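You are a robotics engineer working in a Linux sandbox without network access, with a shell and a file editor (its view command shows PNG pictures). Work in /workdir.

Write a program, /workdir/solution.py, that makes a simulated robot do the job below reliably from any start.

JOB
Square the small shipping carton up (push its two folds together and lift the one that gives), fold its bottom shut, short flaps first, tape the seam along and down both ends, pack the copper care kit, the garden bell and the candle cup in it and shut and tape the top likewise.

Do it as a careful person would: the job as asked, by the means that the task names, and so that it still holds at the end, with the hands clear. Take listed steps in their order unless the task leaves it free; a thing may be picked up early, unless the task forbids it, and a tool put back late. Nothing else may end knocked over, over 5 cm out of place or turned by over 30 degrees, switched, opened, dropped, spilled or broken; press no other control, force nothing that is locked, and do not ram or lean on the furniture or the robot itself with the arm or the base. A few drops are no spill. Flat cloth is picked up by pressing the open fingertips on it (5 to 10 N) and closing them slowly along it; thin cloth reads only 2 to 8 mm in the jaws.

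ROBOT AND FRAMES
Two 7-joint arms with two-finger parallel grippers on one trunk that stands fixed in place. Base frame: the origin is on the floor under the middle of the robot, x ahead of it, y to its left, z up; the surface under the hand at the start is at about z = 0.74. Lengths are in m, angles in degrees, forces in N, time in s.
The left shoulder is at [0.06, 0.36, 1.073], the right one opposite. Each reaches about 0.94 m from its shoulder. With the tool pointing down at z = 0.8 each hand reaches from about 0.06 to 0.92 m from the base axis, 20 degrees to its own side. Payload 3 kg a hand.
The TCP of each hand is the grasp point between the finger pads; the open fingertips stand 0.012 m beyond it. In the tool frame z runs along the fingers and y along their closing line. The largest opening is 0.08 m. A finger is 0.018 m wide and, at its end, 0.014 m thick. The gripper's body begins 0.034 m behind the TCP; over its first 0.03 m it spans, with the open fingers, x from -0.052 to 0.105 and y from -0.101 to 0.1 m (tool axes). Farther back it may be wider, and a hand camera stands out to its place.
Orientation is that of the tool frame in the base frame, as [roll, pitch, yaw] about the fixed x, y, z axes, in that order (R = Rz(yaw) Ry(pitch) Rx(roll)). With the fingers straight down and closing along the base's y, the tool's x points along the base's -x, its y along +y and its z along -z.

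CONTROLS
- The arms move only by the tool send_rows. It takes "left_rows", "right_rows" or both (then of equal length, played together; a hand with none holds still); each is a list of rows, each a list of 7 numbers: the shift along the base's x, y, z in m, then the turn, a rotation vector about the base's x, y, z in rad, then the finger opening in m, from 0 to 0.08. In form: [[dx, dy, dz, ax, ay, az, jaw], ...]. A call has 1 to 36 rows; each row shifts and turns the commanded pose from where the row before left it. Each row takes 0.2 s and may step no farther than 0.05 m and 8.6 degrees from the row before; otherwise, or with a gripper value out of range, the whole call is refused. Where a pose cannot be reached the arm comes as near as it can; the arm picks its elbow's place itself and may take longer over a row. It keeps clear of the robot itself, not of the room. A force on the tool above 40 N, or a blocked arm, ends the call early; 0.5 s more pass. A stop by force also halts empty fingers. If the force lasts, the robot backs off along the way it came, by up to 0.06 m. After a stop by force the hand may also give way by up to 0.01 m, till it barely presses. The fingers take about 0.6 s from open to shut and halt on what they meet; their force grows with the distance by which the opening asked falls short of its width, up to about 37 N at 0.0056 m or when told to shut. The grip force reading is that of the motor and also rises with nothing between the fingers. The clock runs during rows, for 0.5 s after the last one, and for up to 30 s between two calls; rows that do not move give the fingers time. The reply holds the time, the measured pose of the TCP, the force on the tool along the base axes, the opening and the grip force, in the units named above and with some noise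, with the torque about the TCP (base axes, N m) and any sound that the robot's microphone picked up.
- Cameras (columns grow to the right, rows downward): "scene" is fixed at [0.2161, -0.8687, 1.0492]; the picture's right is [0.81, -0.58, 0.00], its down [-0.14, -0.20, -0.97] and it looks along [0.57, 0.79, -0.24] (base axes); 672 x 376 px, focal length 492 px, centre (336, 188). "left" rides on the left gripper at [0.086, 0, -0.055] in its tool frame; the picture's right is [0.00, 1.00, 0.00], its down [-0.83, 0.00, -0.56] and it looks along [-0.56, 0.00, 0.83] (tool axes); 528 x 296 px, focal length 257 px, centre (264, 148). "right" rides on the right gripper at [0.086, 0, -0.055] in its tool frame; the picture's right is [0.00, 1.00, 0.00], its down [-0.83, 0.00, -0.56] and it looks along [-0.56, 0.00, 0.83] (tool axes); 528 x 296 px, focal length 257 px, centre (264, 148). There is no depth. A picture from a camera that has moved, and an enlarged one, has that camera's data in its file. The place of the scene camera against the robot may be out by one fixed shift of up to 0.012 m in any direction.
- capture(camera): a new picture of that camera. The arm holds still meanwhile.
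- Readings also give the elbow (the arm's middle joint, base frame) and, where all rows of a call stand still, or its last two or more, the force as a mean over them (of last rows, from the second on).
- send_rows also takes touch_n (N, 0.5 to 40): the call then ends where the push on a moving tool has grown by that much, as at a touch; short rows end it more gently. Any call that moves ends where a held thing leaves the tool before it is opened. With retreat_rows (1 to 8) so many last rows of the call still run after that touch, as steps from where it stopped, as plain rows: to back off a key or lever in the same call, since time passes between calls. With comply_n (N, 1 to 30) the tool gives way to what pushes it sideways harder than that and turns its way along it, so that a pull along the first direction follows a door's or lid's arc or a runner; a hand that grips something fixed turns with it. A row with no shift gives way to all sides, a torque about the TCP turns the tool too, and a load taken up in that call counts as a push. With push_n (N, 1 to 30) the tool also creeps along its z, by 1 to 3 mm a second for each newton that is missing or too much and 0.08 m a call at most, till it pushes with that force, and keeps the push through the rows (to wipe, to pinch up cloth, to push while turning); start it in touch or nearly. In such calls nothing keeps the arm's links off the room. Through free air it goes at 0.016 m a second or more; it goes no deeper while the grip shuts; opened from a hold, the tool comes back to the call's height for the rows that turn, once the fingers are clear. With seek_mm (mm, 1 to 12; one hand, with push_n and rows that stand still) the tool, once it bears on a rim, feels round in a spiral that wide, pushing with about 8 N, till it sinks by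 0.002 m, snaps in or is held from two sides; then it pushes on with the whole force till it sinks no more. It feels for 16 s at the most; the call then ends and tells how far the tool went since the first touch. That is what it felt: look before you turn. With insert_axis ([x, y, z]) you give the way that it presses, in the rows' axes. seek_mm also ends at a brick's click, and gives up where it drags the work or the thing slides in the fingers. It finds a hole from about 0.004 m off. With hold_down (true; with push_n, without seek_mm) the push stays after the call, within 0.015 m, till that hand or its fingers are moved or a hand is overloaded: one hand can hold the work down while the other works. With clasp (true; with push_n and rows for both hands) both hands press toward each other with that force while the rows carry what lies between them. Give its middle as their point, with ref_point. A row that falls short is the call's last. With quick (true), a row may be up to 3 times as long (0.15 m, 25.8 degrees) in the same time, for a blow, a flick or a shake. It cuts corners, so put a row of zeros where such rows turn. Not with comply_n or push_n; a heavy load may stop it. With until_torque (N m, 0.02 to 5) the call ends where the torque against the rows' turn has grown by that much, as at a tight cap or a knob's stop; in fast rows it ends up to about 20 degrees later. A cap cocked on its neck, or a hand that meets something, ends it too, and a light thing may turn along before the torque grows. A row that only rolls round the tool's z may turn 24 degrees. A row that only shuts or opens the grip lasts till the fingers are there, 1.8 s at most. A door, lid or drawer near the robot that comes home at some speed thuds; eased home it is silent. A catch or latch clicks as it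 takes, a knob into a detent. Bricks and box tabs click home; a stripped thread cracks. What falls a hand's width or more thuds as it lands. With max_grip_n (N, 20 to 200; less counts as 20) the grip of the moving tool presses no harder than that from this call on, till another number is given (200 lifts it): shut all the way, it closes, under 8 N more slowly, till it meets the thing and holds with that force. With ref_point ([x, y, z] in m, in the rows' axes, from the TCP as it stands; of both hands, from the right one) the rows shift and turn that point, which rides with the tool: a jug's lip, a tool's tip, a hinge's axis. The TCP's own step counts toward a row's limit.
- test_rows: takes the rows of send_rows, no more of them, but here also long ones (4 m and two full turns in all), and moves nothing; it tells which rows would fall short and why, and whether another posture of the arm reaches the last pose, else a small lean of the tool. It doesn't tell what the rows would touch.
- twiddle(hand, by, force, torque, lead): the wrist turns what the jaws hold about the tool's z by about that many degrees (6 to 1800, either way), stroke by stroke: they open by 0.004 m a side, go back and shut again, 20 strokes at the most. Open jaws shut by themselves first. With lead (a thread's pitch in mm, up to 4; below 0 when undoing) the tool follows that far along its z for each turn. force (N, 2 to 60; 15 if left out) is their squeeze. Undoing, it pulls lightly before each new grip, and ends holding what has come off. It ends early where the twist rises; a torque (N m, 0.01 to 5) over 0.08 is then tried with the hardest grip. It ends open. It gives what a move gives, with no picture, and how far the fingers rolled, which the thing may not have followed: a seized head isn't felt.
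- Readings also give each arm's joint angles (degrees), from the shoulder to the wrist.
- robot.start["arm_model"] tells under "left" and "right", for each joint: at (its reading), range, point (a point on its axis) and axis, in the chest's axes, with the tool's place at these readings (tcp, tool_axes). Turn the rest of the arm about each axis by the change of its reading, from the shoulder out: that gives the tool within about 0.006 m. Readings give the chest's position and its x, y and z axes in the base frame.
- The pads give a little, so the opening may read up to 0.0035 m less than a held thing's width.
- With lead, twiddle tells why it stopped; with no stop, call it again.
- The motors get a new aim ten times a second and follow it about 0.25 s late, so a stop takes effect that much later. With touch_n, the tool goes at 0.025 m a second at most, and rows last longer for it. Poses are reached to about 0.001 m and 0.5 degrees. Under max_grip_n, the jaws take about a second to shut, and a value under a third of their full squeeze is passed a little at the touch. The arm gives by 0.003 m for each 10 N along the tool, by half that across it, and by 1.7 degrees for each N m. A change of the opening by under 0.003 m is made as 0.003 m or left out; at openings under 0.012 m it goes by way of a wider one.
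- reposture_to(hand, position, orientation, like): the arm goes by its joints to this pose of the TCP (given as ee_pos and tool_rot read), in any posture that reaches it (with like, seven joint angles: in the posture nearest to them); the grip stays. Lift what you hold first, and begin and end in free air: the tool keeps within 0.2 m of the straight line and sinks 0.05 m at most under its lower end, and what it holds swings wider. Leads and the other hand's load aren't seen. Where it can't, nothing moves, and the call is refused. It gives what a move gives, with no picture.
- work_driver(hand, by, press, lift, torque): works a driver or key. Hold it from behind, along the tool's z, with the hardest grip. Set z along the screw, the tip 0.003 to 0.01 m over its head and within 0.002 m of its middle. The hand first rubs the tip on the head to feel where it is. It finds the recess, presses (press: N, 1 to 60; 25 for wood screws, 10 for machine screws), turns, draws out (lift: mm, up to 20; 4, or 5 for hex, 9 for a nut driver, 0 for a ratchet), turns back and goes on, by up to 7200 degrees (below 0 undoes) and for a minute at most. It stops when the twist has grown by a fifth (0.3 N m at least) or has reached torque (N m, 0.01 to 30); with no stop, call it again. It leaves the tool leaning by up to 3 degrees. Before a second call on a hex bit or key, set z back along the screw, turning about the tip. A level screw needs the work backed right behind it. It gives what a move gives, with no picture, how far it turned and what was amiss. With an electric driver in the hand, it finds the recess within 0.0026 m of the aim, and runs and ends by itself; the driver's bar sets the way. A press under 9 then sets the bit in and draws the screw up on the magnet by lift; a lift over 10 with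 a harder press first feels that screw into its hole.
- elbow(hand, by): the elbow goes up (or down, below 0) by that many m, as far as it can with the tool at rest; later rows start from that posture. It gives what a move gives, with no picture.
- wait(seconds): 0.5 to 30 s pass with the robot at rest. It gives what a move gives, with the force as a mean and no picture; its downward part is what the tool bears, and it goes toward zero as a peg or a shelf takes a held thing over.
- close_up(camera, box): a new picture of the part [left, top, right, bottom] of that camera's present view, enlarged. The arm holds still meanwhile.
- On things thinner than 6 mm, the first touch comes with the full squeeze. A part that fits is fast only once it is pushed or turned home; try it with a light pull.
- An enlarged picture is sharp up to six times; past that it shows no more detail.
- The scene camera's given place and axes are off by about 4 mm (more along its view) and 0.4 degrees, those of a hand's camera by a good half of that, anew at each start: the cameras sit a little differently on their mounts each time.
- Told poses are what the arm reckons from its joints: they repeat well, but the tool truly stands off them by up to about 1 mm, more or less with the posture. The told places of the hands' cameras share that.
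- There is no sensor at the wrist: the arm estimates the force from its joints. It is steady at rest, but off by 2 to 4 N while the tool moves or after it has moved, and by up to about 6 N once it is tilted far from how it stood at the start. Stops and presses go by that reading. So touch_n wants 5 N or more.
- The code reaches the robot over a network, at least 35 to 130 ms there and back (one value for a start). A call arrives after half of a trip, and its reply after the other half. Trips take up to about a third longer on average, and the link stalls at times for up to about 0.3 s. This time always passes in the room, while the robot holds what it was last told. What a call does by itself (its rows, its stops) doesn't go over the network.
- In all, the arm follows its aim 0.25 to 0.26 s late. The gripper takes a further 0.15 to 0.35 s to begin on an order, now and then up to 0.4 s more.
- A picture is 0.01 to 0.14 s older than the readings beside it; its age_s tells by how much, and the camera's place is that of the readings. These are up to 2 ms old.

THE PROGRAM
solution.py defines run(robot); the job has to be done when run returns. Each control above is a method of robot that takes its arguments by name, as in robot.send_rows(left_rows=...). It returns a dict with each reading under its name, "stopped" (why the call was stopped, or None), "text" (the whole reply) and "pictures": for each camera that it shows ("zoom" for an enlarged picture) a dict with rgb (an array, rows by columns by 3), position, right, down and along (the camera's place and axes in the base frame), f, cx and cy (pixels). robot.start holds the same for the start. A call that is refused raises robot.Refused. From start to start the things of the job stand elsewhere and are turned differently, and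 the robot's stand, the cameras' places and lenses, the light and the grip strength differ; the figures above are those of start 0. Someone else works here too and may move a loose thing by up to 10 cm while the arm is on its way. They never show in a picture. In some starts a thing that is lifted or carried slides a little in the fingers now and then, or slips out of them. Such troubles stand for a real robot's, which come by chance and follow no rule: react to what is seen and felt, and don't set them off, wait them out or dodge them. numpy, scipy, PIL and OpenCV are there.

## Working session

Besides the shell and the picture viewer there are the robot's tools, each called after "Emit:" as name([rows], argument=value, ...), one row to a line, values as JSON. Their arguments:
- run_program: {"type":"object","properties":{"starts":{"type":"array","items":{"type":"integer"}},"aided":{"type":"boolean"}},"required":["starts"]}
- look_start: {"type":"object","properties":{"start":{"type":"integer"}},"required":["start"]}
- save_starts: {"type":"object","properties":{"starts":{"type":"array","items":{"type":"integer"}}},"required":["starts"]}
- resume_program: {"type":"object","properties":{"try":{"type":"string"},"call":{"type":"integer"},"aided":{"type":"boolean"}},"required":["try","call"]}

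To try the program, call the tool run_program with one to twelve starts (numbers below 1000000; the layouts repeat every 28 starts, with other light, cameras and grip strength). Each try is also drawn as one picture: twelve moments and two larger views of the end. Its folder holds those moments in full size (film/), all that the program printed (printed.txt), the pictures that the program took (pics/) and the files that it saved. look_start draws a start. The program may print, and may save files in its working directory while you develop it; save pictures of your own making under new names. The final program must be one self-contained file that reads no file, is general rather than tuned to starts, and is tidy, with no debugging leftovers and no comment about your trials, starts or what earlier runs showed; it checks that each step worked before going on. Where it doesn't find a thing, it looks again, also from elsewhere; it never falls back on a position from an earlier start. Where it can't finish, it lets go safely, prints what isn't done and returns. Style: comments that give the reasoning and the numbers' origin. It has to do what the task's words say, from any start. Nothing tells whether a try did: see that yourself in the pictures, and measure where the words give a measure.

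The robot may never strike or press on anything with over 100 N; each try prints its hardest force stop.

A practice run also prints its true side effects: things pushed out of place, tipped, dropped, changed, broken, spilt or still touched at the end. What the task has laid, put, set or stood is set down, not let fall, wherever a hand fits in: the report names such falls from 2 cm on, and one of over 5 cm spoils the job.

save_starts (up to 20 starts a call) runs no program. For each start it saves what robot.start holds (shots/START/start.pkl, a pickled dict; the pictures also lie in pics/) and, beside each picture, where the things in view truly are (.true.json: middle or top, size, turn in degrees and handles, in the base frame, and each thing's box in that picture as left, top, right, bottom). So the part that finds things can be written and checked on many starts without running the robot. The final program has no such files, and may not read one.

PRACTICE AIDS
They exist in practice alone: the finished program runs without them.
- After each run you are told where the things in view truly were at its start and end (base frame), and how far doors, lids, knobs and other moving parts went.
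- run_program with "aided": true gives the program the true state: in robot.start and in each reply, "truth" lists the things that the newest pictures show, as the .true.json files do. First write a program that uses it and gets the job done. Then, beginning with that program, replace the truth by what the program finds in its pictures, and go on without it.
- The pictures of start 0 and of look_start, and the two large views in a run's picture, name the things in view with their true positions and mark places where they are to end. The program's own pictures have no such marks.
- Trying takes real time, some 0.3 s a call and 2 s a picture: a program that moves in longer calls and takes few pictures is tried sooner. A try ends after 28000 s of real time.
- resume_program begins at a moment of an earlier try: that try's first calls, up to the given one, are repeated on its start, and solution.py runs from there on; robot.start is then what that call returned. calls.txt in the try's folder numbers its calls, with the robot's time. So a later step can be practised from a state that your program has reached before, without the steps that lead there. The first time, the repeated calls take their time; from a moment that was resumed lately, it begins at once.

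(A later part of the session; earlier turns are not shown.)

```bash
cd /workdir; cat src/e_2_job.py
```

```text
# ---------------------------------------------------------------------------------------
# The job
# ---------------------------------------------------------------------------------------
class Job:
    """Each step raises Trouble if a check fails, and can be begun again after recover()."""

    def __init__(self, robot):
        self.arms = Arms(robot)
        self.eyes = Eyes(robot, self.arms)
        self.left_edge = None   # of the table (y)
        self.box = None         # as last seen
        self.gun_home = None    # where the gun lay when it was taken, until it is back there
        self.goods = {}         # those that are still on the table
        self.held = {}          # by hand: the name of what it holds, and the pose it took it in
        self.squaring_y = WORK[1]
        self.calibrated = False

    def steps(self):
        return [
            ("find the things", self.survey),
            ("move the goods aside", self.park_goods),
            ("square the carton up", self.square_up),
            ("stand it up", self.stand_up),
            ("fold the bottom's short flaps", self.fold_short_flaps),
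            ("fold the bottom's long flaps", self.fold_long_flaps),
            ("tape the bottom", self.seal),
            ("turn the box over", self.turn_over),
            ("spread the top's long flaps", self.spread_long_flaps),
            ("pack the care kit", lambda: self.pack("kit")),
            ("pack the bell", lambda: self.pack("bell")),
            ("pack the cup", lambda: self.pack("cup")),
            ("raise the top's long flaps", self.raise_long_flaps),
            ("fold the top's short flaps", self.fold_short_flaps),
            ("fold the top's long flaps", self.fold_long_flaps),
            ("tape the top", self.seal),
            ("put the tape gun back", self.tidy_gun),
        ]

    def attempt(self, name, step):
        """Returns whether the step could be done. If not, the hands are left clear."""
        for tries in range(5):
            try:
                if self.holds("left") or self.holds("right"):
                    raise Trouble("a hand is not empty")
                if tries and self.box is not None:
                    self.look_at_box()
                step()
                return True
            except Trouble as trouble:
                print(f"Trying to {name}: {trouble}")
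                self.recover()
        return False

    def recover(self):
        """Put back what the hands hold and bring them to rest, as far as that goes."""
        for action, hand in ((self.back_off, "right"), (self.back_off, "left"), (self.put_back, "left"),
                             (self.rest, "left"), (self.put_back, "right"), (self.rest, "right")):
            for _ in range(2):
                try:
                    action(hand)
                    break
                except Trouble as trouble:
                    print(f"Getting clear: {trouble}")

    def holds(self, hand):
        """The gun's handle, the thinnest thing that is carried, reads 22 mm."""
        if not 0.015 < self.arms.gap(hand) < 0.065:
            self.held.pop(hand, None)
        return hand in self.held

    def put_back(self, hand):
        if self.holds(hand):
            name, (p, R, _) = self.held[hand]
            if name == "gun":
                return self.put_gun_back()
            self.rise_and_fly(**{hand: Pose(at_height(p, 1.0), R)})
            self.set_down(hand, Pose(p, R))

    def back_off(self, hand):
        arms = self.arms
        p, R, jaw = arms.pose(hand)
        if not self.holds(hand):
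            if jaw < 0.045:
                arms.grip(hand, 0.05)
            p = p - 0.025 * at_height(R[:, 2], 0)      # fingers that point at a wall leave it
        arms.move(speed=0.1, **{hand: [Pose(p), Pose(at_height(p, max(p[2], OVER_ALL)))]})

    # ----- helpers ---------------------------------------------------------------------
    def rise_and_fly(self, height=OVER_ALL, **goals):
        """First straight up, then to the goals. A hand that holds something stays shut."""
        ways = {}
        for hand, goal in goals.items():
            p = self.arms.aim[hand].p
            ways[hand] = [Pose(at_height(p, max(p[2], height))), goal._replace(jaw=None if self.holds(hand) else OPEN)]
        self.arms.fly(**ways)

    def rest(self, *hands):
        hands = hands or HANDS
        self.rise_and_fly(**{hand: REST[hand] for hand in hands})
        for hand in hands:
            if not self.holds(hand):
                self.arms.take_posture(hand, REST_JOINTS[hand])

    def both(self, pose_of, steps, speed, touch=None):
        """Move the hands in mirror image through pose_of(hand, *step) for each step."""
        ways = {hand: [pose_of(hand, *step) for step in steps] for hand in HANDS}
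        return self.arms.move(speed=speed, turn=25, touch=touch, **ways)

    def approach(self, pose_of, steps):
        """Fly both hands to the box, and make sure that it is still there."""
        self.arms.fly(**{hand: [pose_of(hand, *step) for step in steps] for hand in HANDS})
        self.confirm_box()

    # ----- looking ---------------------------------------------------------------------
    def confirm_box(self):
        if self.eyes.has_moved(self.eyes.shoot(*HANDS), self.box):
            raise Trouble("the carton is not where it was")

    def search(self, find, *hands, height=OVER_ALL):
        """Look from one lookout after the other until find(views) succeeds."""
        for index in range(len(LOOKOUTS["left"])):
            self.rise_and_fly(height, **{hand: LOOKOUTS[hand][index] for hand in hands})
            try:
                return find(self.eyes.shoot(*hands))
            except Trouble as trouble:
                last = trouble
        raise last

    def look_at_box(self, expected=None):
        """From the resting poses, or else from the lookouts. The carton should be as
        expected, but may still be as it was."""
        def find(views):
            if expected is None and self.box.is_flat:
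                return self.eyes.find_flat(views)
            return self.eyes.find_box(views, [self.box] if expected is None else [expected, self.box])

        try:
            self.box = find(self.eyes.shoot(*HANDS))
        except Trouble:
            self.box = self.search(find, *HANDS)
            self.rest()
        return self.box

    def survey(self):
        def find_flat(views):
            self.left_edge = self.left_edge or self.eyes.find_left_edge(views[0])
            return self.eyes.find_flat(views)

        self.box = self.search(find_flat, *HANDS, height=0)
        gun = self.search(self.eyes.find_gun, "right")
        self.look_at_goods(SIZE)
        # While squaring, the right camera is low and reaches 0.385 m to the right of the
        # lower long wall's middle; it has to stay clear of the gun's roll.
        self.squaring_y = max(WORK[1] - 0.01, gun.place(ROLL_AT)[1] + ROLL_RADIUS + 0.385)

    def look_at_goods(self, names):
        missing = list(names)

        def find(views):
            for name in list(missing):
                try:
                    self.goods[name] = self.eyes.find_good(name, views, self.box)
                    missing.remove(name)
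                except Trouble:
                    pass
            if missing:
                raise Trouble(f"the {missing[0]} is not in sight")

        self.search(find, "left")

    # ----- goods -----------------------------------------------------------------------
    def obstacles(self, name):
        others = [good for good in self.goods.values() if good.name != name]
        if self.box.is_flat:
            return others
        return others + [Obstacle(self.box.centre, self.box.yaw, (0.23, 2 * (HALF_SHORT + FLAP), 0.19), False)]

    def packing_grasp(self, good):
        """The pose in which a good can be taken for packing as it stands, or None."""
        how = packing(good)
        for pose, _, _ in grasps("left", good, how.ahead, how.up, [how.lean], self.obstacles(good.name)):
            if strain("left", pose) < 0.9:
                return pose
        return None

    def strip_start(self):
        """Turning the box over, the left camera comes down to 26 mm over the table up to
        0.245 m to the left of the box's middle. The goods wait beyond that."""
        return max(self.squaring_y, WORK[1]) + 0.255

    def is_parked(self, good):
        return footprint(good)[:, 1].min() > self.strip_start() - 0.008 and self.packing_grasp(good) is not None

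    def parking_places(self, good):
        """Free places in the strip, the best first."""
        half = good.size[0] / 2
        first = self.strip_start() + half
        rated = []
        for x in SLOTS.values():
            for y in np.arange(first, max(self.left_edge - half - 0.015, first) + 0.001, 0.015):
                place = good._replace(centre=vec(x, y, TABLE), yaw=-90.0)
                room = room_around(place, self.obstacles(good.name))
                if room > 0.025 and self.packing_grasp(place):
                    cost = abs(x - SLOTS[good.name]) + 0.5 * abs(y - first - 0.02) + 10 * (0.05 - room)
                    rated.append((cost, place))
        return [place for _, place in sorted(rated, key=lambda entry: entry[0])]

    def nearer_places(self, good):
        """Free places beside the carton that the left hand reaches well, the nearest first."""
        obstacles = self.obstacles(good.name) + [Obstacle(self.box.centre, self.box.yaw, (0.38, 0.27, 0.02), False)]
        places = [good._replace(centre=vec(x, y, TABLE), yaw=-90.0)
                  for x in np.arange(0.6, 0.79, 0.02) for y in np.arange(0.0, self.left_edge - 0.06, 0.02)]
        free = [place for place in places if room_around(place, obstacles) > 0.03 and
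                np.linalg.norm(outward("left", place.centre)) < NEAR - 0.01]
        return sorted(free, key=lambda place: np.linalg.norm(place.centre - good.centre))[:20]

    def take(self, hand, good, grasp):
        """Close a hand on a good, after a look from above and one from beside it."""
        arms = self.arms
        arms.fly(**{hand: Pose(grasp.p + 0.1 * EZ, grasp.R, OPEN)})
        seen = self.goods[good.name] = self.eyes.find_good(good.name, self.eyes.shoot(hand), self.box)
        turn = 0.0 if good.round else wrap(seen.yaw - good.yaw, 180)
        if np.linalg.norm(seen.centre - good.centre) > 0.02 or abs(turn) > 15:
            raise Trouble(f"the {good.name} is not where it was")
        grasp = Pose(seen.centre + rot(EZ, turn) @ (grasp.p - good.centre), rot(EZ, turn) @ grasp.R)
        arms.move(speed=0.1, **{hand: Pose(grasp.p + 0.05 * EZ, grasp.R)})
        if arms.move(touch=12, **{hand: grasp}):
            raise Trouble(f"a finger came down on the {good.name}")
        if self.eyes.shoot(hand)[0].share(seen.shape(), GOOD_COLOUR[good.name]) < 0.5:
            raise Trouble(f"the {good.name} is not between the fingers")
        arms.grip(hand, 0.0)
        self.held[hand] = good.name, grasp
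        if not self.holds(hand):
            raise Trouble(f"the fingers missed the {good.name}")

    def set_down(self, hand, goal, jaw=OPEN):
        """Lower a hand's load and let go. If it has slid in the fingers, it lands early."""
        self.arms.move(speed=0.07, **{hand: Pose(goal.p + 0.025 * EZ, goal.R)})
        self.arms.move(touch=7, **{hand: Pose(goal.p + 0.0005 * EZ)})
        self.arms.grip(hand, jaw)
        self.held.pop(hand, None)

    def transfer(self, hand, good, places):
        """Bring a good to one of the places. Returns whether there was a way to."""
        arms = self.arms
        for grasp, goal in islice(transfers(hand, good, places, self.obstacles(good.name)), 40):
            # 0.07 m lifts its foot over the other goods.
            way = [Pose(p + up * EZ, R) for (p, R, _), heights in
                   ((grasp, (0.1, 0, 0.07)), (goal, (0.07, 0, 0.1))) for up in heights]
            if arms.can_fly(hand, way):
                self.take(hand, good, grasp)
                arms.move(speed=0.08, **{hand: arms.shifted(hand, 0.07 * EZ)})
                arms.fly(speed=0.15, **{hand: way[3]})
                self.set_down(hand, goal)
                return True
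        return False

    def drag(self, hand, good):
        """Press on a good and draw it 7 cm nearer. Returns whether there was a way to."""
        out = azimuth(outward(hand, good.centre))
        for swerve in (0, 30, -30, 60, -60):
            goal = good._replace(centre=good.centre - 0.07 * heading(out + swerve))
            # The arm gives by 3 mm for 10 N.
            way = [tip_pose(place.centre + (good.size[2] + up) * EZ, leaning(out, 45), 0.01, TIP_FAR_SIDE)
                   for place, up in ((good, 0.08), (good, 0.012), (good, -0.0025), (goal, -0.0025), (goal, 0.08))]
            if room_around(goal, self.obstacles(good.name)) > 0.015 and self.arms.can_fly(hand, way):
                self.arms.fly(**{hand: way[:2]})
                self.arms.move(speed=0.02, **{hand: way[2:4]})
                self.arms.move(speed=0.1, **{hand: way[4]})
                return True
        return False

    def park(self, waiting):
        """Make one move toward parking these goods, by the first means that works."""
        far = [good for good in waiting if np.linalg.norm(outward("left", good.centre)) > NEAR]
        between_slots = [good for good in self.goods.values()
                         if min(abs(good.centre[0] - x) for x in SLOTS.values()) > 0.012]
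        if (any(self.transfer("left", good, self.parking_places(good)) for good in waiting) or
                any(self.transfer("left", good, self.nearer_places(good)) for good in far)):
            return
        if far:
            self.rise_and_fly(left=LEFT_ASIDE)
            if any(self.transfer("right", good, self.nearer_places(good)) for good in far):
                return self.rest("right")
        # Only the kit is flat enough to be dragged without tipping.
        for hand in HANDS:
            if any(self.drag(hand, good) for good in far if good.name == "kit"):
                return self.rest(hand)
        if not any(self.transfer("left", good, self.parking_places(good)) for good in between_slots):
            raise Trouble("there is no way to move the goods aside")

    def park_goods(self):
        for _ in range(9):
            self.look_at_goods(self.goods)
            waiting = [good for good in self.goods.values() if not self.is_parked(good)]
            if not waiting:
                return
            self.park(sorted(waiting, key=lambda good: -good.size[2]))
        raise Trouble("the goods are still in the way")

    def pack(self, name):
        arms, box = self.arms, self.box
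        try:
            self.look_at_goods([name])
        except Trouble:
            # It may have slipped out over the box.
            arms.fly(left=view_pose(box.point(0, 0, 0), -60, 5, 0.32))
            if not self.eyes.is_in_box(name, *self.eyes.shoot("left"), box):
< truncated lines 311-453 >
...LONG + BOARD / 2, WORK + over_middle * EX,
                                    [(roll - 38, 35, height) for roll, height in heights])
            if self.look_at_box(Box("inverted", WORK, 90.0)).stance == "lying":
                raise Trouble("the tube is still lying")

    def turn_over(self):
        """Roll the box over onto its taped bottom. The hands start tilted up and, being
        upside down by then, end tilted the other way."""
        box = self.box
        steps = [(0, 35, 0.093), (0, 35, 0.13), (20, 25, 0.17), (45, 14, 0.19), (90, 0, 0.2),
                 (135, -14, 0.19), (160, -22, 0.17), (180, -28, 0.13), (180, -28, 0.098)]
        # The box has the same outline either way up; the tape tells which it is.
        if self.tape_on_top(box._replace(stance="inverted")):
            self.turn_between_hands(box.centre, box.yaw + 90, HALF_SHORT + BOARD / 2, WORK, steps)
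        self.look_at_box(Box("upright", WORK, 0.0, -box.shear))
        unturned = self.box._replace(stance="inverted", flaps=(90.0,) * 4)
        if self.tape_on_top(unturned):
            self.box = unturned
            raise Trouble("the box has not turned over")

    def tape_on_top(self, box):
        band = [np.array([box.point(x, y, 0) for x in (-0.1, 0.1) for y in (-0.012, 0.012)])]
        # The shaded inside of the open box is of a like hue, but only in patches.
        return min(view.share(band, "orange") for view in self.eyes.shoot(*HANDS)) > 0.7

    def swivel(self, yaw):
        """Bring the standing box to the work place at `yaw` (0 or 90), holding it by the
        long flap on its right or far side."""
        arms = self.arms
        for _ in range(3):
            box = self.box
            turn, lean = wrap(yaw - box.yaw), np.clip(box.flaps[3], -25, 25)
            if abs(turn) < 5 and np.linalg.norm(box.centre - WORK) < 0.018:
                return

            def pose(t, rise=0.0, jaw=None):
                now = box._replace(centre=box.centre + t * (WORK - box.centre), yaw=box.yaw + t * turn)
                # The flap stays as the fingers hold it; it is left leaning out, so that the
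                # short flaps can swing past it.
                angle = lean + min(1.0, 3 * t) * (-6 - lean)
                p = now.point(0, -HALF_SHORT + 0.062 * sin(angle), 0.062 * cos(angle) + rise)
                return Pose(p, rot(now.along, -angle) @ leaning(now.yaw + 180), jaw)

            arms.fly(right=pose(0, 0.06, 0.05))
            self.confirm_box()
            arms.move(right=pose(0), speed=0.08)
            if not 0.001 < arms.grip("right", 0.0) < 0.01:
                raise Trouble("the fingers missed the long flap")
            self.box = box._replace(yaw=box.yaw + turn / 2)       # should it stop on the way
            arms.move(right=[pose(t) for t in np.arange(1, 7) / 6], speed=0.1, turn=25)
            arms.grip("right", 0.04)
            arms.move(right=pose(1, 0.06))
            self.rest("right")
            self.look_at_box(box._replace(centre=WORK, yaw=yaw, flaps=(*box.flaps[:3], -6.0)))
        raise Trouble("the box does not follow its flap")

    # ----- flaps -----------------------------------------------------------------------
    def fold_short_flaps(self):
        """With the seam along y, each hand pushes a short flap in and down with one finger
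        and then draws it toward its wall. Bent to 160 degrees it springs back to about level."""
        def pose(hand, inside, up):
            # `inside`: the pad of the inner finger from the wall. The hands are moved a
            # little away from their cameras, which must clear the near long flap.
            along = SIDE[hand] * (HALF_LONG - BOARD / 2 - inside + OPEN / 2)
            return tip_pose(self.box.point(along, 0.012, up - BOARD), leaning(self.box.yaw + 90), OPEN, TIP_MIDDLE)

        self.swivel(90)
        for hold in (5, 15, 25):
            self.approach(pose, [(-0.035, 0.13)])
            self.both(pose, [(-0.035, 0.055)], 0.1)
            self.both(pose, [(0, 0.055), (0.02, 0.04), (0.02, 0), (0.019, -0.036)], 0.06)
            self.both(pose, [(0.011, -0.036)], 0.03)
            self.arms.wait(hold)
            self.both(pose, [(0.02, -0.036), (0.02, 0.0), (0.01, 0.06), (0.0, 0.13)], 0.06)
            self.rest()
            box = self.look_at_box(self.box._replace(flaps=(95.0, 95.0, *self.box.flaps[2:])))
            # Under 87 degrees they would catch the long flaps.
            if min(box.flaps[:2]) > 60 and min(self.eyes.short_flap_angles(self.eyes.views, box)) > 87:
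                return
        raise Trouble("the short flaps do not stay down")

    def at_long_flap(self, hand, inside, up, lean=45):
        """With the seam along x: both fingertips of a hand `inside` the long wall on its
        side and `up` from the hinge, the hand leaning in from outside."""
        point = self.box.point(0, SIDE[hand] * (FLAP - inside), up)
        return tip_pose(point, leaning(self.box.yaw + 90 * SIDE[hand], -lean), 0.06)

    def with_long_flaps(self, angle):
        return self.box._replace(flaps=(*self.box.flaps[:2], angle, angle))

    def spread_long_flaps(self):
        """Bend the long flaps out to 120 degrees; they stay at about 60, out of the hand's way."""
        def pose(hand, inside, up):
            return self.at_long_flap(hand, inside, up, 25)

        self.approach(pose, [(0, 0.13)])
        self.both(pose, [(0.013, 0.087), (0.026, 0.054)], 0.1)
        self.both(pose, [(-0.02, 0.052), (-0.045, 0.03), (-0.053, 0.002), (-0.046, -0.026)], 0.08)
        self.both(pose, [(-0.05, 0.002), (-0.04, 0.037), (-0.02, 0.062), (-0.02, 0.12)], 0.1)
        self.rest()
        if max(self.look_at_box(self.with_long_flaps(-60.0)).flaps[2:]) > -45:
            raise Trouble("the long flaps do not stay spread")

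    def raise_long_flaps(self):
        """Push the spread flaps 43 degrees past upright. They spring back to lean in a little,
        into the short flaps' way, so they are then nudged out to 20 degrees."""
        pose = self.at_long_flap
        self.rest()
        if min(self.look_at_box().flaps[2:]) < -25:
            self.approach(pose, [(-0.1, 0.12)])
            self.both(pose, [(-0.1, 0.03, 50), (-0.085, 0.005, 60)], 0.15)
            self.both(pose, [(-0.05, 0.012, 60), (-0.03, 0.03, 60), (-0.005, 0.05, 50), (0.025, 0.04), (0.029, 0.037)], 0.08)
            self.both(pose, [(0.01, 0.05), (-0.03, 0.06), (-0.04, 0.11, 35)], 0.1)
            self.box = self.with_long_flaps(7.0)
        self.approach(pose, [(0.008, 0.12, 25)])
        self.both(pose, [(0.021, 0.087, 25), (0.034, 0.054, 25), (-0.003, 0.054, 25)], 0.08)
        self.both(pose, [(0.025, 0.06, 25), (0.008, 0.13, 25)], 0.08)
        self.rest()
        if not all(-25 < angle < 1 for angle in self.look_at_box(self.with_long_flaps(-8.0)).flaps[2:]):
            raise Trouble("the long flaps do not stand up")

    def fold_long_flaps(self):
        """Fold both long flaps flat at once, so that the light box does not tip. After
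        10 s they spring back to about 45 degrees, where one hand can cover both."""
        pose = self.at_long_flap
        if self.box.flaps[3] < 25:
            self.swivel(0)
        self.approach(pose, [(-0.06, 0.12)])
        self.both(pose, [(-0.045, 0.05)], 0.1)
        if self.both(pose, [(-0.005, 0.05), (0.025, 0.04), (0.045, 0.02)], 0.05, touch=15):
            raise Trouble("something is in the long flaps' way")
        self.both(pose, [(0.05, 0.003), (0.05, 0.0)], 0.025)
        self.arms.wait(10)
        self.both(pose, [(0.045, 0.025), (0.01, 0.05), (-0.03, 0.09)], 0.06)
        self.rest()
        if min(self.look_at_box(self.with_long_flaps(45.0)).flaps[2:]) < 33:
            raise Trouble("the long flaps spring back too far")

    # ----- tape ------------------------------------------------------------------------
    def seal(self):
        box = self.box
        if self.tape_on_top(box) and self.is_sealed():      # by an earlier attempt
            return
        # The far wall is near the end of the right arm's reach.
        if box.centre[0] > WORK[0] + 0.008 or np.linalg.norm(box.centre - WORK) > 0.03 or abs(box.yaw) > 6:
            low = box.hinge - 0.04
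            self.turn_between_hands(box.centre, box.yaw + 90, HALF_SHORT + BOARD / 2, WORK,
                                    [(0, 35, low + rise) for rise in (0, 0.012, 0.012, 0.001)])
            self.look_at_box()
        self.hold_seam()
        self.take_gun()
        self.tape()
        self.put_gun_back()
        self.rest()
        self.look_at_box(self.box)
        if not self.is_sealed():
            raise Trouble("the strip does not reach from wall to wall")

    def is_sealed(self):
        """Each hand looks at one end. To get behind the far wall, the right one turns its
        camera outward and looks back between its fingers."""
        box = self.box
        for hand, end, pose in (("left", -1, view_pose(box.point(-0.08, 0, 0), -10, 45, 0.34)),
                                ("right", 1, Pose(box.point(0.13, -0.02, 0.09), leaning(box.yaw, 22)))):
            self.arms.fly(**{hand: [Pose(pose.p + 0.05 * EZ, pose.R), pose]})
            taped = self.eyes.is_taped(*self.eyes.shoot(hand), box, end)
            self.rest(hand)
            if not taped:
                return False
        return True

    def hold_seam(self):
        """The left hand holds both long flaps down near their near end, a finger on each."""
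        def pose(up, jaw):
            return tip_pose(self.box.point(-0.08, 0, up), leaning(self.box.yaw + 180, -30), jaw)

        self.arms.fly(left=pose(0.1, OPEN))
        self.confirm_box()
        self.arms.move(left=[pose(0.03, OPEN), pose(0.012, 0.07)], speed=0.05)
        self.arms.move(left=[pose(0.003, 0.06), pose(-0.008, 0.06)], speed=0.012)
        self.box = self.with_long_flaps(90.0)
        self.confirm_box()

    def take_gun(self):
        arms = self.arms

        def grasp(up):
            return Pose(gun.place(GUN_GRIP.p) + up * EZ, gun.R @ GUN_GRIP.R, 0.05)

        gun = self.search(self.eyes.find_gun, "right")
        arms.fly(right=grasp(0.1))
        gun = self.eyes.find_gun(self.eyes.shoot("right"))
        arms.move(right=[grasp(0.1), grasp(0.04)], speed=0.12)
        if arms.move(right=grasp(0), touch=12):
            raise Trouble("a finger came down on the gun")
        arms.grip("right", 0.0)
        if not 0.018 < arms.gap("right") < 0.026 or np.abs(self.eyes.find_slide()[:2]).max() > 0.008:
            raise Trouble("the fingers missed the gun's handle")
        self.held["right"] = "gun", grasp(0)
        self.gun_home = self.gun_home or gun
        arms.move(right=arms.shifted("right", 0.12 * EZ), speed=0.06)

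    def put_gun_back(self):
        arms, home = self.arms, self.gun_home
        try:
            grip = slid_grip(self.eyes.find_slide())
        except Trouble:
            grip = GUN_GRIP
        p, R = home.place(grip.p), home.R @ grip.R
        # Its nose hangs 0.19 m under the fingers at first.
        if arms.aim["right"].p[1] > -0.38:
            arms.fly(right=[Pose(at_height(arms.aim["right"].p, max(arms.aim["right"].p[2], 1.15))),
                            Pose(vec(0.55, -0.4, 1.15))])
        arms.fly(right=Pose(p + 0.15 * EZ, R))
        self.set_down("right", Pose(p, R), 0.05)
        arms.move(right=Pose(p + 0.15 * EZ))
        gun = self.search(self.eyes.find_gun, "right")
        if np.linalg.norm(gun.place(ROLL_AT) - home.place(ROLL_AT)) < 0.025 and gun.R[:, 0] @ home.R[:, 0] > cos(15):
            self.gun_home = None

    def tidy_gun(self):
        """Needed only if the gun has slipped or slid on its way back."""
        if self.gun_home:
            self.take_gun()
            self.put_gun_back()
            self.rest("right")
        if self.gun_home:
            raise Trouble("the gun does not lie where it lay")

    def tape(self):
        """Run the roller up the far wall, along the seam and down the near wall."""
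        roller = Roller(self.arms, self.eyes, self.box)
        roller.come_beside()
        try:
            self.tape_far_wall(roller)
            self.tape_seam(roller)
            self.tape_near_wall(roller)
        except Trouble:
            roller.leave()
            raise
        self.arms.move(left=self.arms.shifted("left", vec(0, 0.05, 0.06)))
        self.rest("left")

    @staticmethod
    def tape_far_wall(roller):
        """The roller meets the wall at 0.126 m, and the gun gives by 2 mm for each newton.
        The tape sticks from 4 N on, and is then heard to rip off the roll."""
        for deeper in (0.0, 0.0, 0.004):
            roller.roll((0.134, -0.051), speed=0.1)
            if roller.follow_slide():
                roller.roll((0.134, -0.051))
            if "rip" in roller.roll((0.112 - deeper, -0.051, -5), speed=0.02):
                break
        else:
            raise Trouble("the tape does not stick to the far wall")
        # The push has to keep growing, for jaws that were prised open do not spring back.
        roller.roll((0.104 - deeper, -0.004, -6))
        # The roller is lifted over the edge, where it would catch; the tape bridges the gap.
        roller.roll((0.108, 0.006, -5), (0.108, 0.016, -2))
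        roller.follow_slide()

    def tape_seam(self, roller):
        arms, box = self.arms, self.box
        roller.roll((0.102, 0.015))
        roller.press((0.1, 0.006), 9)
        roller.roll((0.02, 0.006))
        # The tape now holds the far half, and the left hand moves out of the gun's lane.
        beside = leaning(box.yaw + 90, -40)
        arms.move(left=arms.shifted("left", vec(-0.03, 0, 0.05)))
        arms.fly(left=[arms.shifted("left", 0.1 * EY), tip_pose(box.point(0.02, 0.06, 0.035), beside, 0.06)])
        arms.move(left=tip_pose(box.point(0.02, 0.06, 0.008), beside), speed=0.05)
        arms.move(left=tip_pose(box.point(0.02, 0.06, -0.0075), beside), speed=0.012)
        if roller.follow_slide():
            roller.roll((0.01, 0.006))
        roller.roll((-0.108, 0.006))

    @staticmethod
    def tape_near_wall(roller):
        # Round the edge the gun swings until it points at the wall, clear of the edge.
        roller.roll((-0.122, 0.007, 15), (-0.131, 0.0, 35), (-0.132, -0.01, 60), (-0.131, -0.016, 82))
        roller.follow_slide()
        roller.roll((-0.118, -0.016, 82), speed=0.015)
        roller.roll((-0.117, -0.046, 82))
        # Backing off pulls the tape over the blade.
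        roller.roll((-0.135, -0.046, 70), (-0.15, -0.046, 45), (-0.19, -0.046, 25), (-0.21, 0.0, 10), (-0.2, 0.07, 10),
                    speed=0.08)


def run(robot):
    job = Job(robot)
    steps = job.steps()
    for index, (name, step) in enumerate(steps):
        if not job.attempt(name, step):
            print("Not done: " + ", ".join(name for name, _ in steps[index:]) + ".")
            return
    print("The goods are packed and the carton is taped at both ends.")
```

```bash
cd /workdir; sed -n 305,460p src/e_2_job.py
```

```text
        try:
            self.look_at_goods([name])
        except Trouble:
            # It may have slipped out over the box.
            arms.fly(left=view_pose(box.point(0, 0, 0), -60, 5, 0.32))
            if not self.eyes.is_in_box(name, *self.eyes.shoot("left"), box):
                raise
            del self.goods[name]
            return
        if self.packing_grasp(self.goods[name]) is None:
            self.park_goods()
        good = self.goods[name]
        how = packing(good)
        self.take("left", good, self.packing_grasp(good))
        goal = Pose(box.centre + how.across * box.across + how.height * EZ, leaning(box.yaw - 90, how.box_lean))
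        above = Pose(at_height(goal.p, 1.0), goal.R)
        arms.move(left=Pose(at_height(arms.aim["left"].p, 1.0)), speed=0.1)
        arms.fly(left=above, speed=0.15)
        self.confirm_box()
        self.set_down("left", goal, 0.07)
        arms.move(left=above, speed=0.1)
        if not self.eyes.is_in_box(name, *self.eyes.shoot("left"), box):
            raise Trouble(f"the {name} is not seen in the box")
        del self.goods[name]

    # ----- the flat carton -------------------------------------------------------------
    def slide_flat(self):
        """Slide the carton under the open right fingers to where it is squared."""
        arms = self.arms
        goal = vec(WORK[0], self.squaring_y - 0.075, TABLE)
        for _ in range(6):
            self.rise_and_fly(0.9, right=view_pose(self.box.centre, 0, 22, 0.42))
            flat = self.box = self.eyes.find_flat(self.eyes.shoot("right"))
            turn = wrap(90 - flat.yaw)
            if np.linalg.norm(goal - flat.centre) < 0.012 and abs(turn) < 4:
                return
            turn = np.clip(turn, -60, 60)

            def pose(t, up):
                p = flat.centre + t * (goal - flat.centre) + up * EZ
                return tip_pose(p, leaning(180 + (t - 0.5) * turn), OPEN, TIP_MIDDLE)

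            arms.fly(right=[pose(0, 0.12), pose(0, 0.025)])
            # The carton is 12 mm thick; 5 mm less gives about 12 N.
            arms.move(right=pose(0, 0.007), speed=0.03)
            arms.move(right=pose(1, 0.007), speed=0.08, turn=20)
            arms.move(right=pose(1, 0.1))
            self.box = flat._replace(centre=goal, yaw=flat.yaw + turn)
        raise Trouble("the flat carton does not slide into place")

    def calibrate(self):
        """Three views for each camera, from different sides and distances."""
        views = self.eyes.shoot(*HANDS)
        for hand in HANDS:
            target = self.box.centre + (0.06 * EY if hand == "left" else 0)
            for turn, slant, distance in ((10, 28, 0.30), (-100, 32, 0.36)):
                self.arms.fly(**{hand: view_pose(target, turn * SIDE[hand], slant, distance)})
                views += self.eyes.shoot(hand)
            self.rest(hand)
        self.box = self.eyes.calibrate(views, self.box)
        self.calibrated = True

    def square_up(self):
        if self.box.is_flat:
            self.slide_flat()
            self.rest()
            if self.calibrated:
                self.look_at_box()
            else:
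                self.calibrate()
        if abs(self.box.shear) > 15:
            self.push_folds()
        if abs(self.box.shear) > 15:
            raise Trouble("the carton does not stay square")

    def push_folds(self):
        """Push the folds together. The right one gives: it is led up and over in an arc."""
        arms, box = self.arms, self.box
        opened = 90 + box.shear
        middle = box.centre + 0.075 * cos(opened) * box.along       # of the lower long wall

        def tip(hand, out, up, lean=5, edge=TIP_FAR_SIDE):
            R = leaning(box.yaw if hand == "left" else box.yaw + 180, -lean)
            return tip_pose(middle + SIDE[hand] * out * box.along + up * EZ, R, 0.05, edge)

        def arc(angle, more, rise=0.0):
            """The right fold swings on a short wall, 0.15 m, round the lower wall's edge."""
            radius, angle = 0.15 + more, max(angle, opened + 0.4)
            return tip("right", 0.11 + radius * cos(angle), BOARD + radius * sin(angle) + rise)

        arms.fly(left=tip("left", 0.125, 0.08), right=arc(0, 0.015, 0.07))
        self.confirm_box()
        # The left fold lies on the table, the right one 8 mm higher. 8 mm of squeeze on
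        # each side gives the friction that lifts it.
        arms.move(left=tip("left", 0.119, 0.009), right=arc(0, 0.009, 0.007), speed=0.08)
        arms.move(left=tip("left", 0.119, 0.0019), right=arc(0, 0.009), speed=0.012)
        arms.move(left=tip("left", 0.102, 0.0019), right=arc(0, -0.008), speed=0.02)
        arms.move(left=[tip("left", out, 0.0019) for out in (0.102, 0.102, 0.106, 0.110, 0.114)],
                  right=[arc(*s) for s in ((5.5, -0.008), (10.5, -0.006), (15.5, -0.003), (20.5, -0.001), (30, 0))],
                  speed=0.04)
        self.box = box._replace(centre=middle - 0.05 * box.along, shear=-45.0)     # should it stop here
        # The left short wall comes up too; the left hand leans away from it.
        arms.move(left=tip("left", 0.121, 0.0025, 33, TIP_CAMERA_SIDE), speed=0.03)
        arms.move(right=[arc(*s) for s in ((45, -0.001), (60, -0.002), (75, -0.003), (90, -0.006), (97, -0.01))],
                  speed=0.08)
        arms.move(left=[tip("left", *s, TIP_CAMERA_SIDE) for s in ((0.15, 0.03, 33), (0.2, 0.12, 33), (0.27, 0.27, 20))],
                  speed=0.1)
        # Folded card springs back by some 40 degrees, so it is held that far past square.
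        arms.move(right=[arc(110, -0.006), arc(126, -0.006)], speed=0.1)
        arms.wait(20)
        arms.move(right=[arc(110, -0.003), arc(90, 0), arc(70, 0.02), arc(70, 0.1)], speed=0.12)
        self.rest()
        self.look_at_box(Box("lying", middle + 0.03 * box.along, box.yaw, -5.0))

    # ----- moving the box --------------------------------------------------------------
    def turn_between_hands(self, start, axis, half, goal, steps):
        """Clasp two opposite walls with the open fingertips and roll the box about the
        line between them (azimuth `axis`), carrying the middle of that line from `start`
        to `goal` and the line itself onto y. Steps are (roll, tilt, height), where tilt
        raises the wrists over the line."""
        def pose(hand, step, gap, rise=0.0):
            roll, tilt, height = steps[step]
            share = np.clip((step % len(steps) - 1) / (len(steps) - 3), 0, 1)
            yaw = axis + share * wrap(90 - axis)
            R = rot(heading(yaw), roll) @ leaning(yaw if hand == "left" else yaw + 180, tilt - 90)
            out = SIDE[hand] * (half + gap + 0.009 * abs(sin(tilt)))
            p = start + share * (goal - start) + out * heading(yaw) + (height + rise) * EZ
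            return tip_pose(p, R, 0.05, TIP_MIDDLE)

        squeeze = -0.0035      # about 8 N, which the walls bear
        self.approach(pose, [(0, 0.05, 0.2), (0, 0.03, 0.06)])
        self.both(pose, [(0, 0.015)], 0.1)
        self.both(pose, [(0, squeeze)], 0.02)
        self.both(pose, [(step, squeeze) for step in range(1, len(steps) - 1)], 0.1)
        self.both(pose, [(-1, squeeze)], 0.04)
        self.both(pose, [(-1, 0.015)], 0.03)
        self.both(pose, [(-1, 0.025, 0.05), (-1, 0.06, 0.2)], 0.2)
        self.rest()

    def stand_up(self):
        """Stand the tube on its far end, so that the bottom flaps point up."""
        box = self.box
        if box.stance == "lying":
            up = 0.10                                   # keeps the hands' bars over the goods
            over_middle = up - (HALF_SHORT + BOARD / 2)
            start = box.centre + over_middle * np.tan(np.radians(box.shear)) * box.along
            # The corners are 0.164 m from the line between the hands.
            heights = ((0, up), (0, 0.14), (22, 0.175), (45, 0.18), (68, 0.175), (90, 0.155), (90, 0.1315))
            self.turn_between_hands(start, box.yaw, HALF_LONG + BOARD / 2, WORK + over_middle * EX,
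                                    [(roll - 38, 35, height) for roll, height in heights])
            if self.look_at_box(Box("inverted", WORK, 90.0)).stance == "lying":
                raise Trouble("the tube is still lying")

    def turn_over(self):
        """Roll the box over onto its taped bottom. The hands start tilted up and, being
        upside down by then, end tilted the other way."""
```

```bash
cd /workdir; cat src/d_2_eyes.py; cat tools/ds.py; cat tools/lg.sh; cat tools/build.py
```

```text
# ---------------------------------------------------------------------------------------
# Finding the things
# ---------------------------------------------------------------------------------------
GOOD_COLOUR = {"kit": "blue", "bell": "brown", "cup": "green or brown"}
NEAREST = 0.0165                                # the hand cameras' least distance
CELL = 0.004                                   # of the maps of the table
MAP_X = np.arange(0.44, 0.98, CELL)            # up to the leaflet, whose drawings are brown too
MAP_Y = np.arange(-0.85, 0.52, CELL)


def disc(radius):
    """A kernel that averages a map over a disc."""
    steps = np.arange(-int(radius / CELL), int(radius / CELL) + 1) * CELL
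    inside = (np.hypot(*np.meshgrid(steps, steps)) <= radius).astype(np.float32)
    return inside / inside.sum()


def peaks(response, count):
    """The places on the table of a map's highest peaks, at least 40 mm apart."""
    response, places = response.copy(), []
    for _ in range(count):
        row, column = np.unravel_index(np.argmax(response), response.shape)
        if response[row, column] < 0.15:
            break
        places.append(vec(MAP_X[row], MAP_Y[column], TABLE))
        cv2.circle(response, (int(column), int(row)), int(0.04 / CELL), 0, -1)
    return places


def colour_map(views, colour, height):
    """Where the views show a colour at this height over the table."""
    def total(image_of):
        return sum(view.from_above(image_of(view), MAP_X, MAP_Y, TABLE + height) for view in views)
    return total(lambda view: view.free * view.mask(colour)) / np.maximum(total(lambda view: view.free), 1)


def moved(thing, x):
    return thing._replace(centre=vec(x[0], x[1], TABLE), yaw=x[2])


class Eyes:
    """Each find_ method returns a thing as it is seen now, or raises Trouble."""

    def __init__(self, robot, arms):
        self.robot, self.arms = robot, arms
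        self.mount = {hand: np.zeros(6) for hand in HANDS}
        self.white = {}
        self.views = []         # the newest ones

    def shoot(self, *hands):
        views = self.views = []
        for hand in hands:
            picture = self.robot.capture(camera=hand)["pictures"][hand]
            if hand not in self.white:
                self.white[hand] = self.table_colour(View(hand, picture, self.arms.pose(hand), 1.0, self.mount[hand]))
            views.append(View(hand, picture, self.arms.pose(hand), self.white[hand], self.mount[hand]))
        return views

    @staticmethod
    def table_colour(view):
        """Each camera has its own colour cast, which its first picture of the table shows."""
        xs, ys = np.arange(0.6, 0.87, 0.01), np.arange(-0.6, 0.26, 0.01)
        free, warm, rgb = (view.from_above(image, xs, ys, TABLE) for image in (view.free, view.warm, view.rgb))
        bare = (free > 0.9) & (warm < np.percentile(warm[free > 0.9], 20) + 0.25)
        return np.median(rgb[bare] / rgb[bare][:, 1:2], axis=0) * np.median(rgb[bare][:, 1])

    @staticmethod
    def find_left_edge(view):
        """The y at which the pale table top drops into the dark."""
        ys = np.arange(0.56, 0.2, -0.002)
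        brightness = view.from_above(np.exp(view.light), np.arange(0.58, 0.86, 0.005), ys, TABLE)
        return ys[3:-3][np.argmax(np.median(brightness[:, 6:] - brightness[:, :-6], axis=0))]

    # ----- carton ----------------------------------------------------------------------
    def find_flat(self, views):
        brown = colour_map(views, "brown", 0.01) - colour_map(views, "orange", 0.01)
        for place in peaks(cv2.filter2D(brown, -1, disc(0.15)), 1):
            guess = Box("lying", place, 90.0, FLAT_SHEAR)
            rough = max((climb(lambda x: overlap(views, moved(guess, x).shape(), "brown"),
                               (*place[:2], yaw), (0.03, 0.03, 16)) for yaw in (45, 90, 135)),
                        key=lambda x: overlap(views, moved(guess, x).shape(), "brown"))
            # The dark slots between the upper layer's flaps are 35 mm off the middle,
            # away from the fold that gives.
            flat = moved(guess, rough)
            if self.slots(views, flat._replace(yaw=flat.yaw + 180)) > self.slots(views, flat):
                flat = flat._replace(yaw=wrap(flat.yaw + 180))
            x, met = fit(views, lambda x: {"brown": moved(flat, x).shape()}, (*flat.centre[:2], flat.yaw), (0.02, 0.02, 5))
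            if met > 0.4 and max(view.share(moved(flat, x).shape(), "brown") for view in views) > 0.95:
                return moved(flat, x)
        raise Trouble("the flat carton is not in sight")

    @staticmethod
    def slots(views, flat):
        """How much darker than the board the darkest line near the slots' place is."""
        across = np.r_[-0.12:-0.065:0.005, 0.065:0.12:0.005][None, :, None]
        points = flat.centre + 0.009 * EZ + np.arange(0.02, 0.05, 0.001)[:, None, None] * flat.along + across * flat.across
        lines = [sample(view.light, view.project(points)).mean(axis=1) for view in views]
        return max(np.median(line) - line.min() for line in lines)

    def calibrate(self, views, flat):
        """Fit the cameras' mounts together with the flat carton, seen from several sides.
        The mounts are known to be off by about 0.25 degrees and 2 to 3 mm."""
        def mounts(x):
            return {"left": x[3:9], "right": x[9:]}

        x, met = fit(views, lambda x: {"brown": moved(flat, x).shape()}, np.r_[flat.centre[:2], flat.yaw, np.zeros(12)],
                     [0.02, 0.02, 5] + [0.005, 0.005, 0.005, 0.002, 0.002, 0.003] * 2, mounts)
        if met < 0.7:
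            raise Trouble("the pictures of the flat carton do not agree")
        self.mount = mounts(x)
        return moved(flat, x)

    def find_box(self, views, guesses):
        """The first of the guesses that can be made to fit well, else the best one."""
        best, top = None, 0.55
        for guess in guesses:
            box, met = self.fit_box(views, guess)
            if met > top:
                best, top = box, met
            if top > 0.75:
                break
        self.met = top
        if best is None:
            raise Trouble("the carton is not in sight")
        return best

    @staticmethod
    def fit_box(views, guess):
        def box(x):
            return moved(guess, x)._replace(shear=x[3], flaps=tuple(x[4:]))

        def score(x):
            # A flap inside the others' outline is taken to be as expected.
            return overlap(views, box(x).shape(), "brown") - 3 * np.abs(x[4:] - guess.flaps).sum()

        standing = guess.stance != "lying"
        x = np.r_[guess.centre[:2], guess.yaw, guess.shear, guess.flaps]
        x = climb(score, x, (0.04, 0.04, 16, 4 if standing else 24, 0, 0, 0, 0))
        for index in range(4, 8) if standing else ():
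            x = max((np.where(np.arange(8) == index, angle, x) for angle in (x[index], *range(-90, 100, 10))), key=score)
        x = climb(score, x, (0.008, 0.008, 4, 4, 0, 0, 0, 0))
        x, met = fit(views, lambda x: {"brown": box(x).shape()}, x, [0.01, 0.01, 4, 4] + [12 if standing else 2] * 4)
        return box(x), met

    @staticmethod
    def has_moved(views, box):
        """Whether a place 2 cm or more away explains the pictures clearly better."""
        views = [view for view in views if view.faces(box.shape())]

        def score(x):
            return overlap(views, moved(box, x).shape(), "brown")

        here = np.r_[box.centre[:2], box.yaw]
        best = climb(score, here, (0.04, 0.04, 0))
        return np.linalg.norm(best - here) > 0.02 and score(best) - score(here) > 0.05 * abs(score(best))

    @staticmethod
    def short_flap_angles(views, box):
        """Folded short flaps lie inside the box's outline. Their free edges are sought
        as the step from their lit top to the dark inside."""
        angles = np.arange(66.0, 125)
        found = []
        for end in (1, -1):
            slanted = box.across * cos(box.shear) + box.along * sin(box.shear)
            inward = -end * np.cross(slanted, EZ)
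            hinge = box.point(end * HALF_LONG, 0, -BOARD) + np.linspace(-0.06, 0.06, 25)[:, None] * slanted
            directions = (sin(angles)[:, None] * inward + cos(angles)[:, None] * EZ)[:, None]
            steps, counts = 0, 0
            for view in views:
                # The long flap and wall on the camera's side hide a part.
                side = np.sign((view.position - box.centre) @ box.across)
                wall = block((-HALF_LONG, side * HALF_SHORT, -WALL), (HALF_LONG, side * HALF_SHORT, 0))
                clear = view.free * (1 - view.draw([box.shape()[2 if side > 0 else 3],
                                                    np.array([box.point(*corner) for corner in wall])]))
                on, off = (view.project(hinge + (FLAP + beyond) * directions) for beyond in (-0.003, 0.003))
                seen = sample(clear, on) * sample(clear, off)
                steps += (seen * np.clip(sample(view.light, on) - sample(view.light, off), -0.5, 1)).sum(axis=1)
                counts += seen.sum(axis=1)
            response = steps / np.maximum(counts, 8)
            strong = np.maximum(response - 0.75 * response.max(), 0)
            found.append(float(strong @ angles / strong.sum()) if response.max() > 0.15 else 0.0)
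        return found

    @staticmethod
    def is_taped(view, box, end):
        """Whether there is tape on both sides of the seam, from the middle of the box to
        its far (1) or near (-1) end, and 30 mm down the wall there."""
        def covered(places):
            pixels = view.project(np.array([[box.point(*place) for place in places]]))
            return np.mean(sample(view.mask("orange"), pixels) > 0.5) > 0.85

        wall = end * (HALF_LONG + BOARD / 2)
        return all(covered([(end * along, across, BOARD) for along in np.arange(0, 0.106, 0.005)]) and
                   covered([(wall, across, up) for up in np.arange(-0.03, -0.007, 0.002)])
                   for across in (-0.008, 0.008))

    # ----- goods -----------------------------------------------------------------------
    @staticmethod
    def is_in_box(name, view, box):
        """From above, each good shows a few hundred pixels of its colour in the opening."""
        colour = {"kit": "blue", "bell": "copper", "cup": "green"}[name]
        opening = view.draw([np.array([box.point(x, y, 0) for x in (-0.105, 0.105) for y in (-0.07, 0.07)])])
        lit = cv2.blur(view.mask(colour) * (view.light > -2.2), (3, 3)) > 0.7
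        return (opening * view.free * lit).sum() > 60

    def find_good(self, name, views, box):
        """On the table, beside the carton. It is only taken to lie tipped over if it does
        not fit standing."""
        for view in views:
            view.ignore(box.shape())
        chart = colour_map(views, GOOD_COLOUR[name], 0.02)
        places = peaks(1.6 * cv2.filter2D(chart, -1, disc(0.024)) - 2 * cv2.filter2D(chart, -1, disc(0.06)), 4)
        best, top = None, 0.5
        for tipped, yaws in ((False, (0, 60, 120) if name == "kit" else (0,)), (True, range(0, 360, 60))):
            needed = top + 0.2 * tipped
            for start in [Good(name, place, yaw, tipped) for place in places for yaw in yaws]:
                good, rating = self.rate_good(views, start)
                if rating > max(top, needed):
                    best, top = good, rating
            if top > 0.75:
                break
        self.met = top
        if best is None:
            raise Trouble(f"the {name} is not in sight")
        return best

    @staticmethod
    def rate_good(views, start):
        colour = GOOD_COLOUR[start.name]
        turn = 0 if start.round else 16
        x = climb(lambda x: overlap(views, moved(start, x).shape(), colour), (*start.centre[:2], start.yaw), (0.008, 0.008, turn))
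        x, met = fit(views, lambda x: {colour: moved(start, x).shape()}, x, (0.01, 0.01, max(turn, 0.001)))
        good = moved(start, x)
        # Seen from above, bell and cup are both copper discs; the cup's wall adds green.
        areas = [view.draw(good.shape()) * view.free for view in views]
        green = sum((area * view.green).sum() for area, view in zip(areas, views)) / max(np.sum(areas), 1)
        if good.name != "kit" and (green > 0.015) != (good.name == "cup"):
            return good, 0.0
        return good, met * min(1.0, max(view.share(good.shape(), colour) for view in views) / 0.7)

    # ----- tape gun --------------------------------------------------------------------
    def find_gun(self, views):
        """The gun as it lies on the table. Its red hub is found first, then its handle."""
        def gun(x):
            return Gun(vec(x[0], x[1], TABLE + GUN_HEIGHT) - rot(EZ, x[2]) @ ROLL_AT, rot(EZ, x[2]))

        def shapes(x):
            handle, hub, roll = (gun(x).place(part) for part in (HANDLE, HUB, ROLL))
            return {"red": [handle, hub], "red or orange": [handle, roll]}

        def score(x):
            return overlap(views, shapes(x)["red"], "red")

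        for place in peaks(cv2.filter2D(colour_map(views, "red", 0.055), -1, disc(0.035)), 2):
            x = max((vec(*place[:2], yaw) for yaw in range(-180, 180, 6)), key=score)
            x, met = fit(views, shapes, climb(score, x, (0.008, 0.008, 4)), (0.01, 0.01, 5))
            self.met = met
            if met > 0.5:
                return gun(x)
        raise Trouble("the tape gun is not in sight")

    def find_slide(self):
        """How the gun sits off GUN_GRIP: (x, z, turn about y) in its own frame, the
        ways in which it can slide between the jaws. The right camera sees its handle from
        30 mm away and a bit of the roll."""
        view, = self.shoot("right")
        tool = self.arms.pose("right")

        def shapes(x):
            # From so near, the rest of the mount's error shows; x[3:] takes it up.
            R = tool.R @ GUN_GRIP.R.T
            turned = R @ rot(EZ, x[4]) @ rot(EY, x[2])
            gun = Gun(tool.p + R @ vec(x[0], x[3], x[1]) - turned @ GUN_GRIP.p, turned)
            # The camera shows nothing that is nearer than NEAREST, so the handle is cut there.
            handle, forward = gun.place(HANDLE), turned[:, 0]
            missing = np.maximum(NEAREST - view.in_camera(handle)[:, 2], 0)
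            handle += np.outer(missing / (forward @ view.axes[2]), forward)
            return {"red": [handle], "red or orange": [handle, gun.place(ROLL)]}

        def score(x):
            return overlap([view], shapes(x)["red"], "red")

        x = max((vec(0, 0, turn, 0, 0) for turn in range(-14, 12)), key=score)
        x = climb(score, x, (0, 0.002, 2, 0.002, 0))
        for _ in range(3):
            x, met = fit([view], shapes, x, (0.005, 0.003, 5, 0.002, 2))
        self.met = met
        # Held too far back, the handle would look the same, but the roll would be missing.
        handle, roll = shapes(x)["red or orange"]
        view.ignore([handle])
        self.roll = view.share([roll], "red or orange")
        if met < 0.18 or view.share([roll], "red or orange") < 0.15:
            raise Trouble("the gun does not sit in the fingers as it should")
        return x[:3]
import glob,pickle,json,os,re,numpy as np
from PIL import Image
def shots(run):
    d=glob.glob(f'/workdir/runs/{run}*')[0] if not os.path.isdir(run) else run
    S=pickle.load(open(d+'/dev.pkl','rb'))['shots']
    F=sorted((f for f in glob.glob(d+'/pics/*.png') if not os.path.basename(f).startswith('000_')),key=lambda f:int(os.path.basename(f).split('_')[0]))
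    F=F[len(F)-len(S):]
    for s,f in zip(S,F):
        assert s['cam'] in f or 'zoom' in f,(s['cam'],f); s['file']=f; s['run']=os.path.basename(d)
    return S
def load(s):
    m=json.load(open(s['file'][:-4]+'.json')); m['rgb']=np.array(Image.open(s['file']).convert('RGB')); return m
if __name__=='__main__':
    import sys; from mont import mont
    S=shots(sys.argv[1])
    if len(sys.argv)==2: print(' '.join(f"{s['n']}{s['cam'][0]}" for s in S))
    else:
        T=[s for n in sys.argv[4:] for s in S if s['n']==int(n)]
        mont([s['file'] for s in T],'/workdir/v/a.png',int(sys.argv[2]),float(sys.argv[3]),[f"{s['n']} {s['cam']} {s['who']}" for s in T])
#!/bin/bash
# log of a run: lg.sh [run-prefix] [from-regex] ; joints dropped unless Q=1
cd /workdir; d=$(ls -d runs/${1:-}* | tail -1)
if [ -n "$2" ]; then sed -n "/$2/,\$p" $d/log.txt; else cat $d/log.txt; fi | if [ -z "$Q" ]; then sed -E 's/ q\([^)]*\)//g'; else cat; fi | sed -E 's/0\.([0-9]{3})/.\1/g' | cut -c1-260
#!/usr/bin/env python3
"""build.py [truth] [stop=N] [from=RUN:STEP] [final]"""
import sys,glob,pickle,base64,os
os.chdir('/workdir'); a=sys.argv[1:]; DEV={}
for x in a:
    if x.startswith('stop='): DEV['stop']=int(x[5:])
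    elif x.startswith('from='):
        r,i=x[5:].split(':'); d=glob.glob(f'runs/{r}*')[0]; st=pickle.load(open(d+'/dev.pkl','rb'))['states'][int(i)]
        DEV['state']=base64.b64encode(pickle.dumps(st)).decode(); print('resume',os.path.basename(d),'call',st['n'])
    elif x.startswith('exp='): EXP=open(x[4:]).read(); DEV['exp']=True
    elif '=' in x: DEV[x.split('=')[0]]=eval(x.split('=')[1])
    else: DEV[x]=True
s=''.join(open(f).read() for f in sorted(glob.glob('src/[a-y]_*.py')))
if not DEV.get('final'): s+=f'\nDEV={DEV!r}\n'+open('src/dev.py').read()
if DEV.get('exp'): s+=EXP
compile(s,'solution.py','exec'); open('solution.py','w').write(s)
```

```bash
cd /workdir/tools; python3 ds.py 077 2 1.4 204 309 388 466; ls ../runs | tail -5
```

```text
073_start15
074_start15
075_start15
076_start15
077_start26
```

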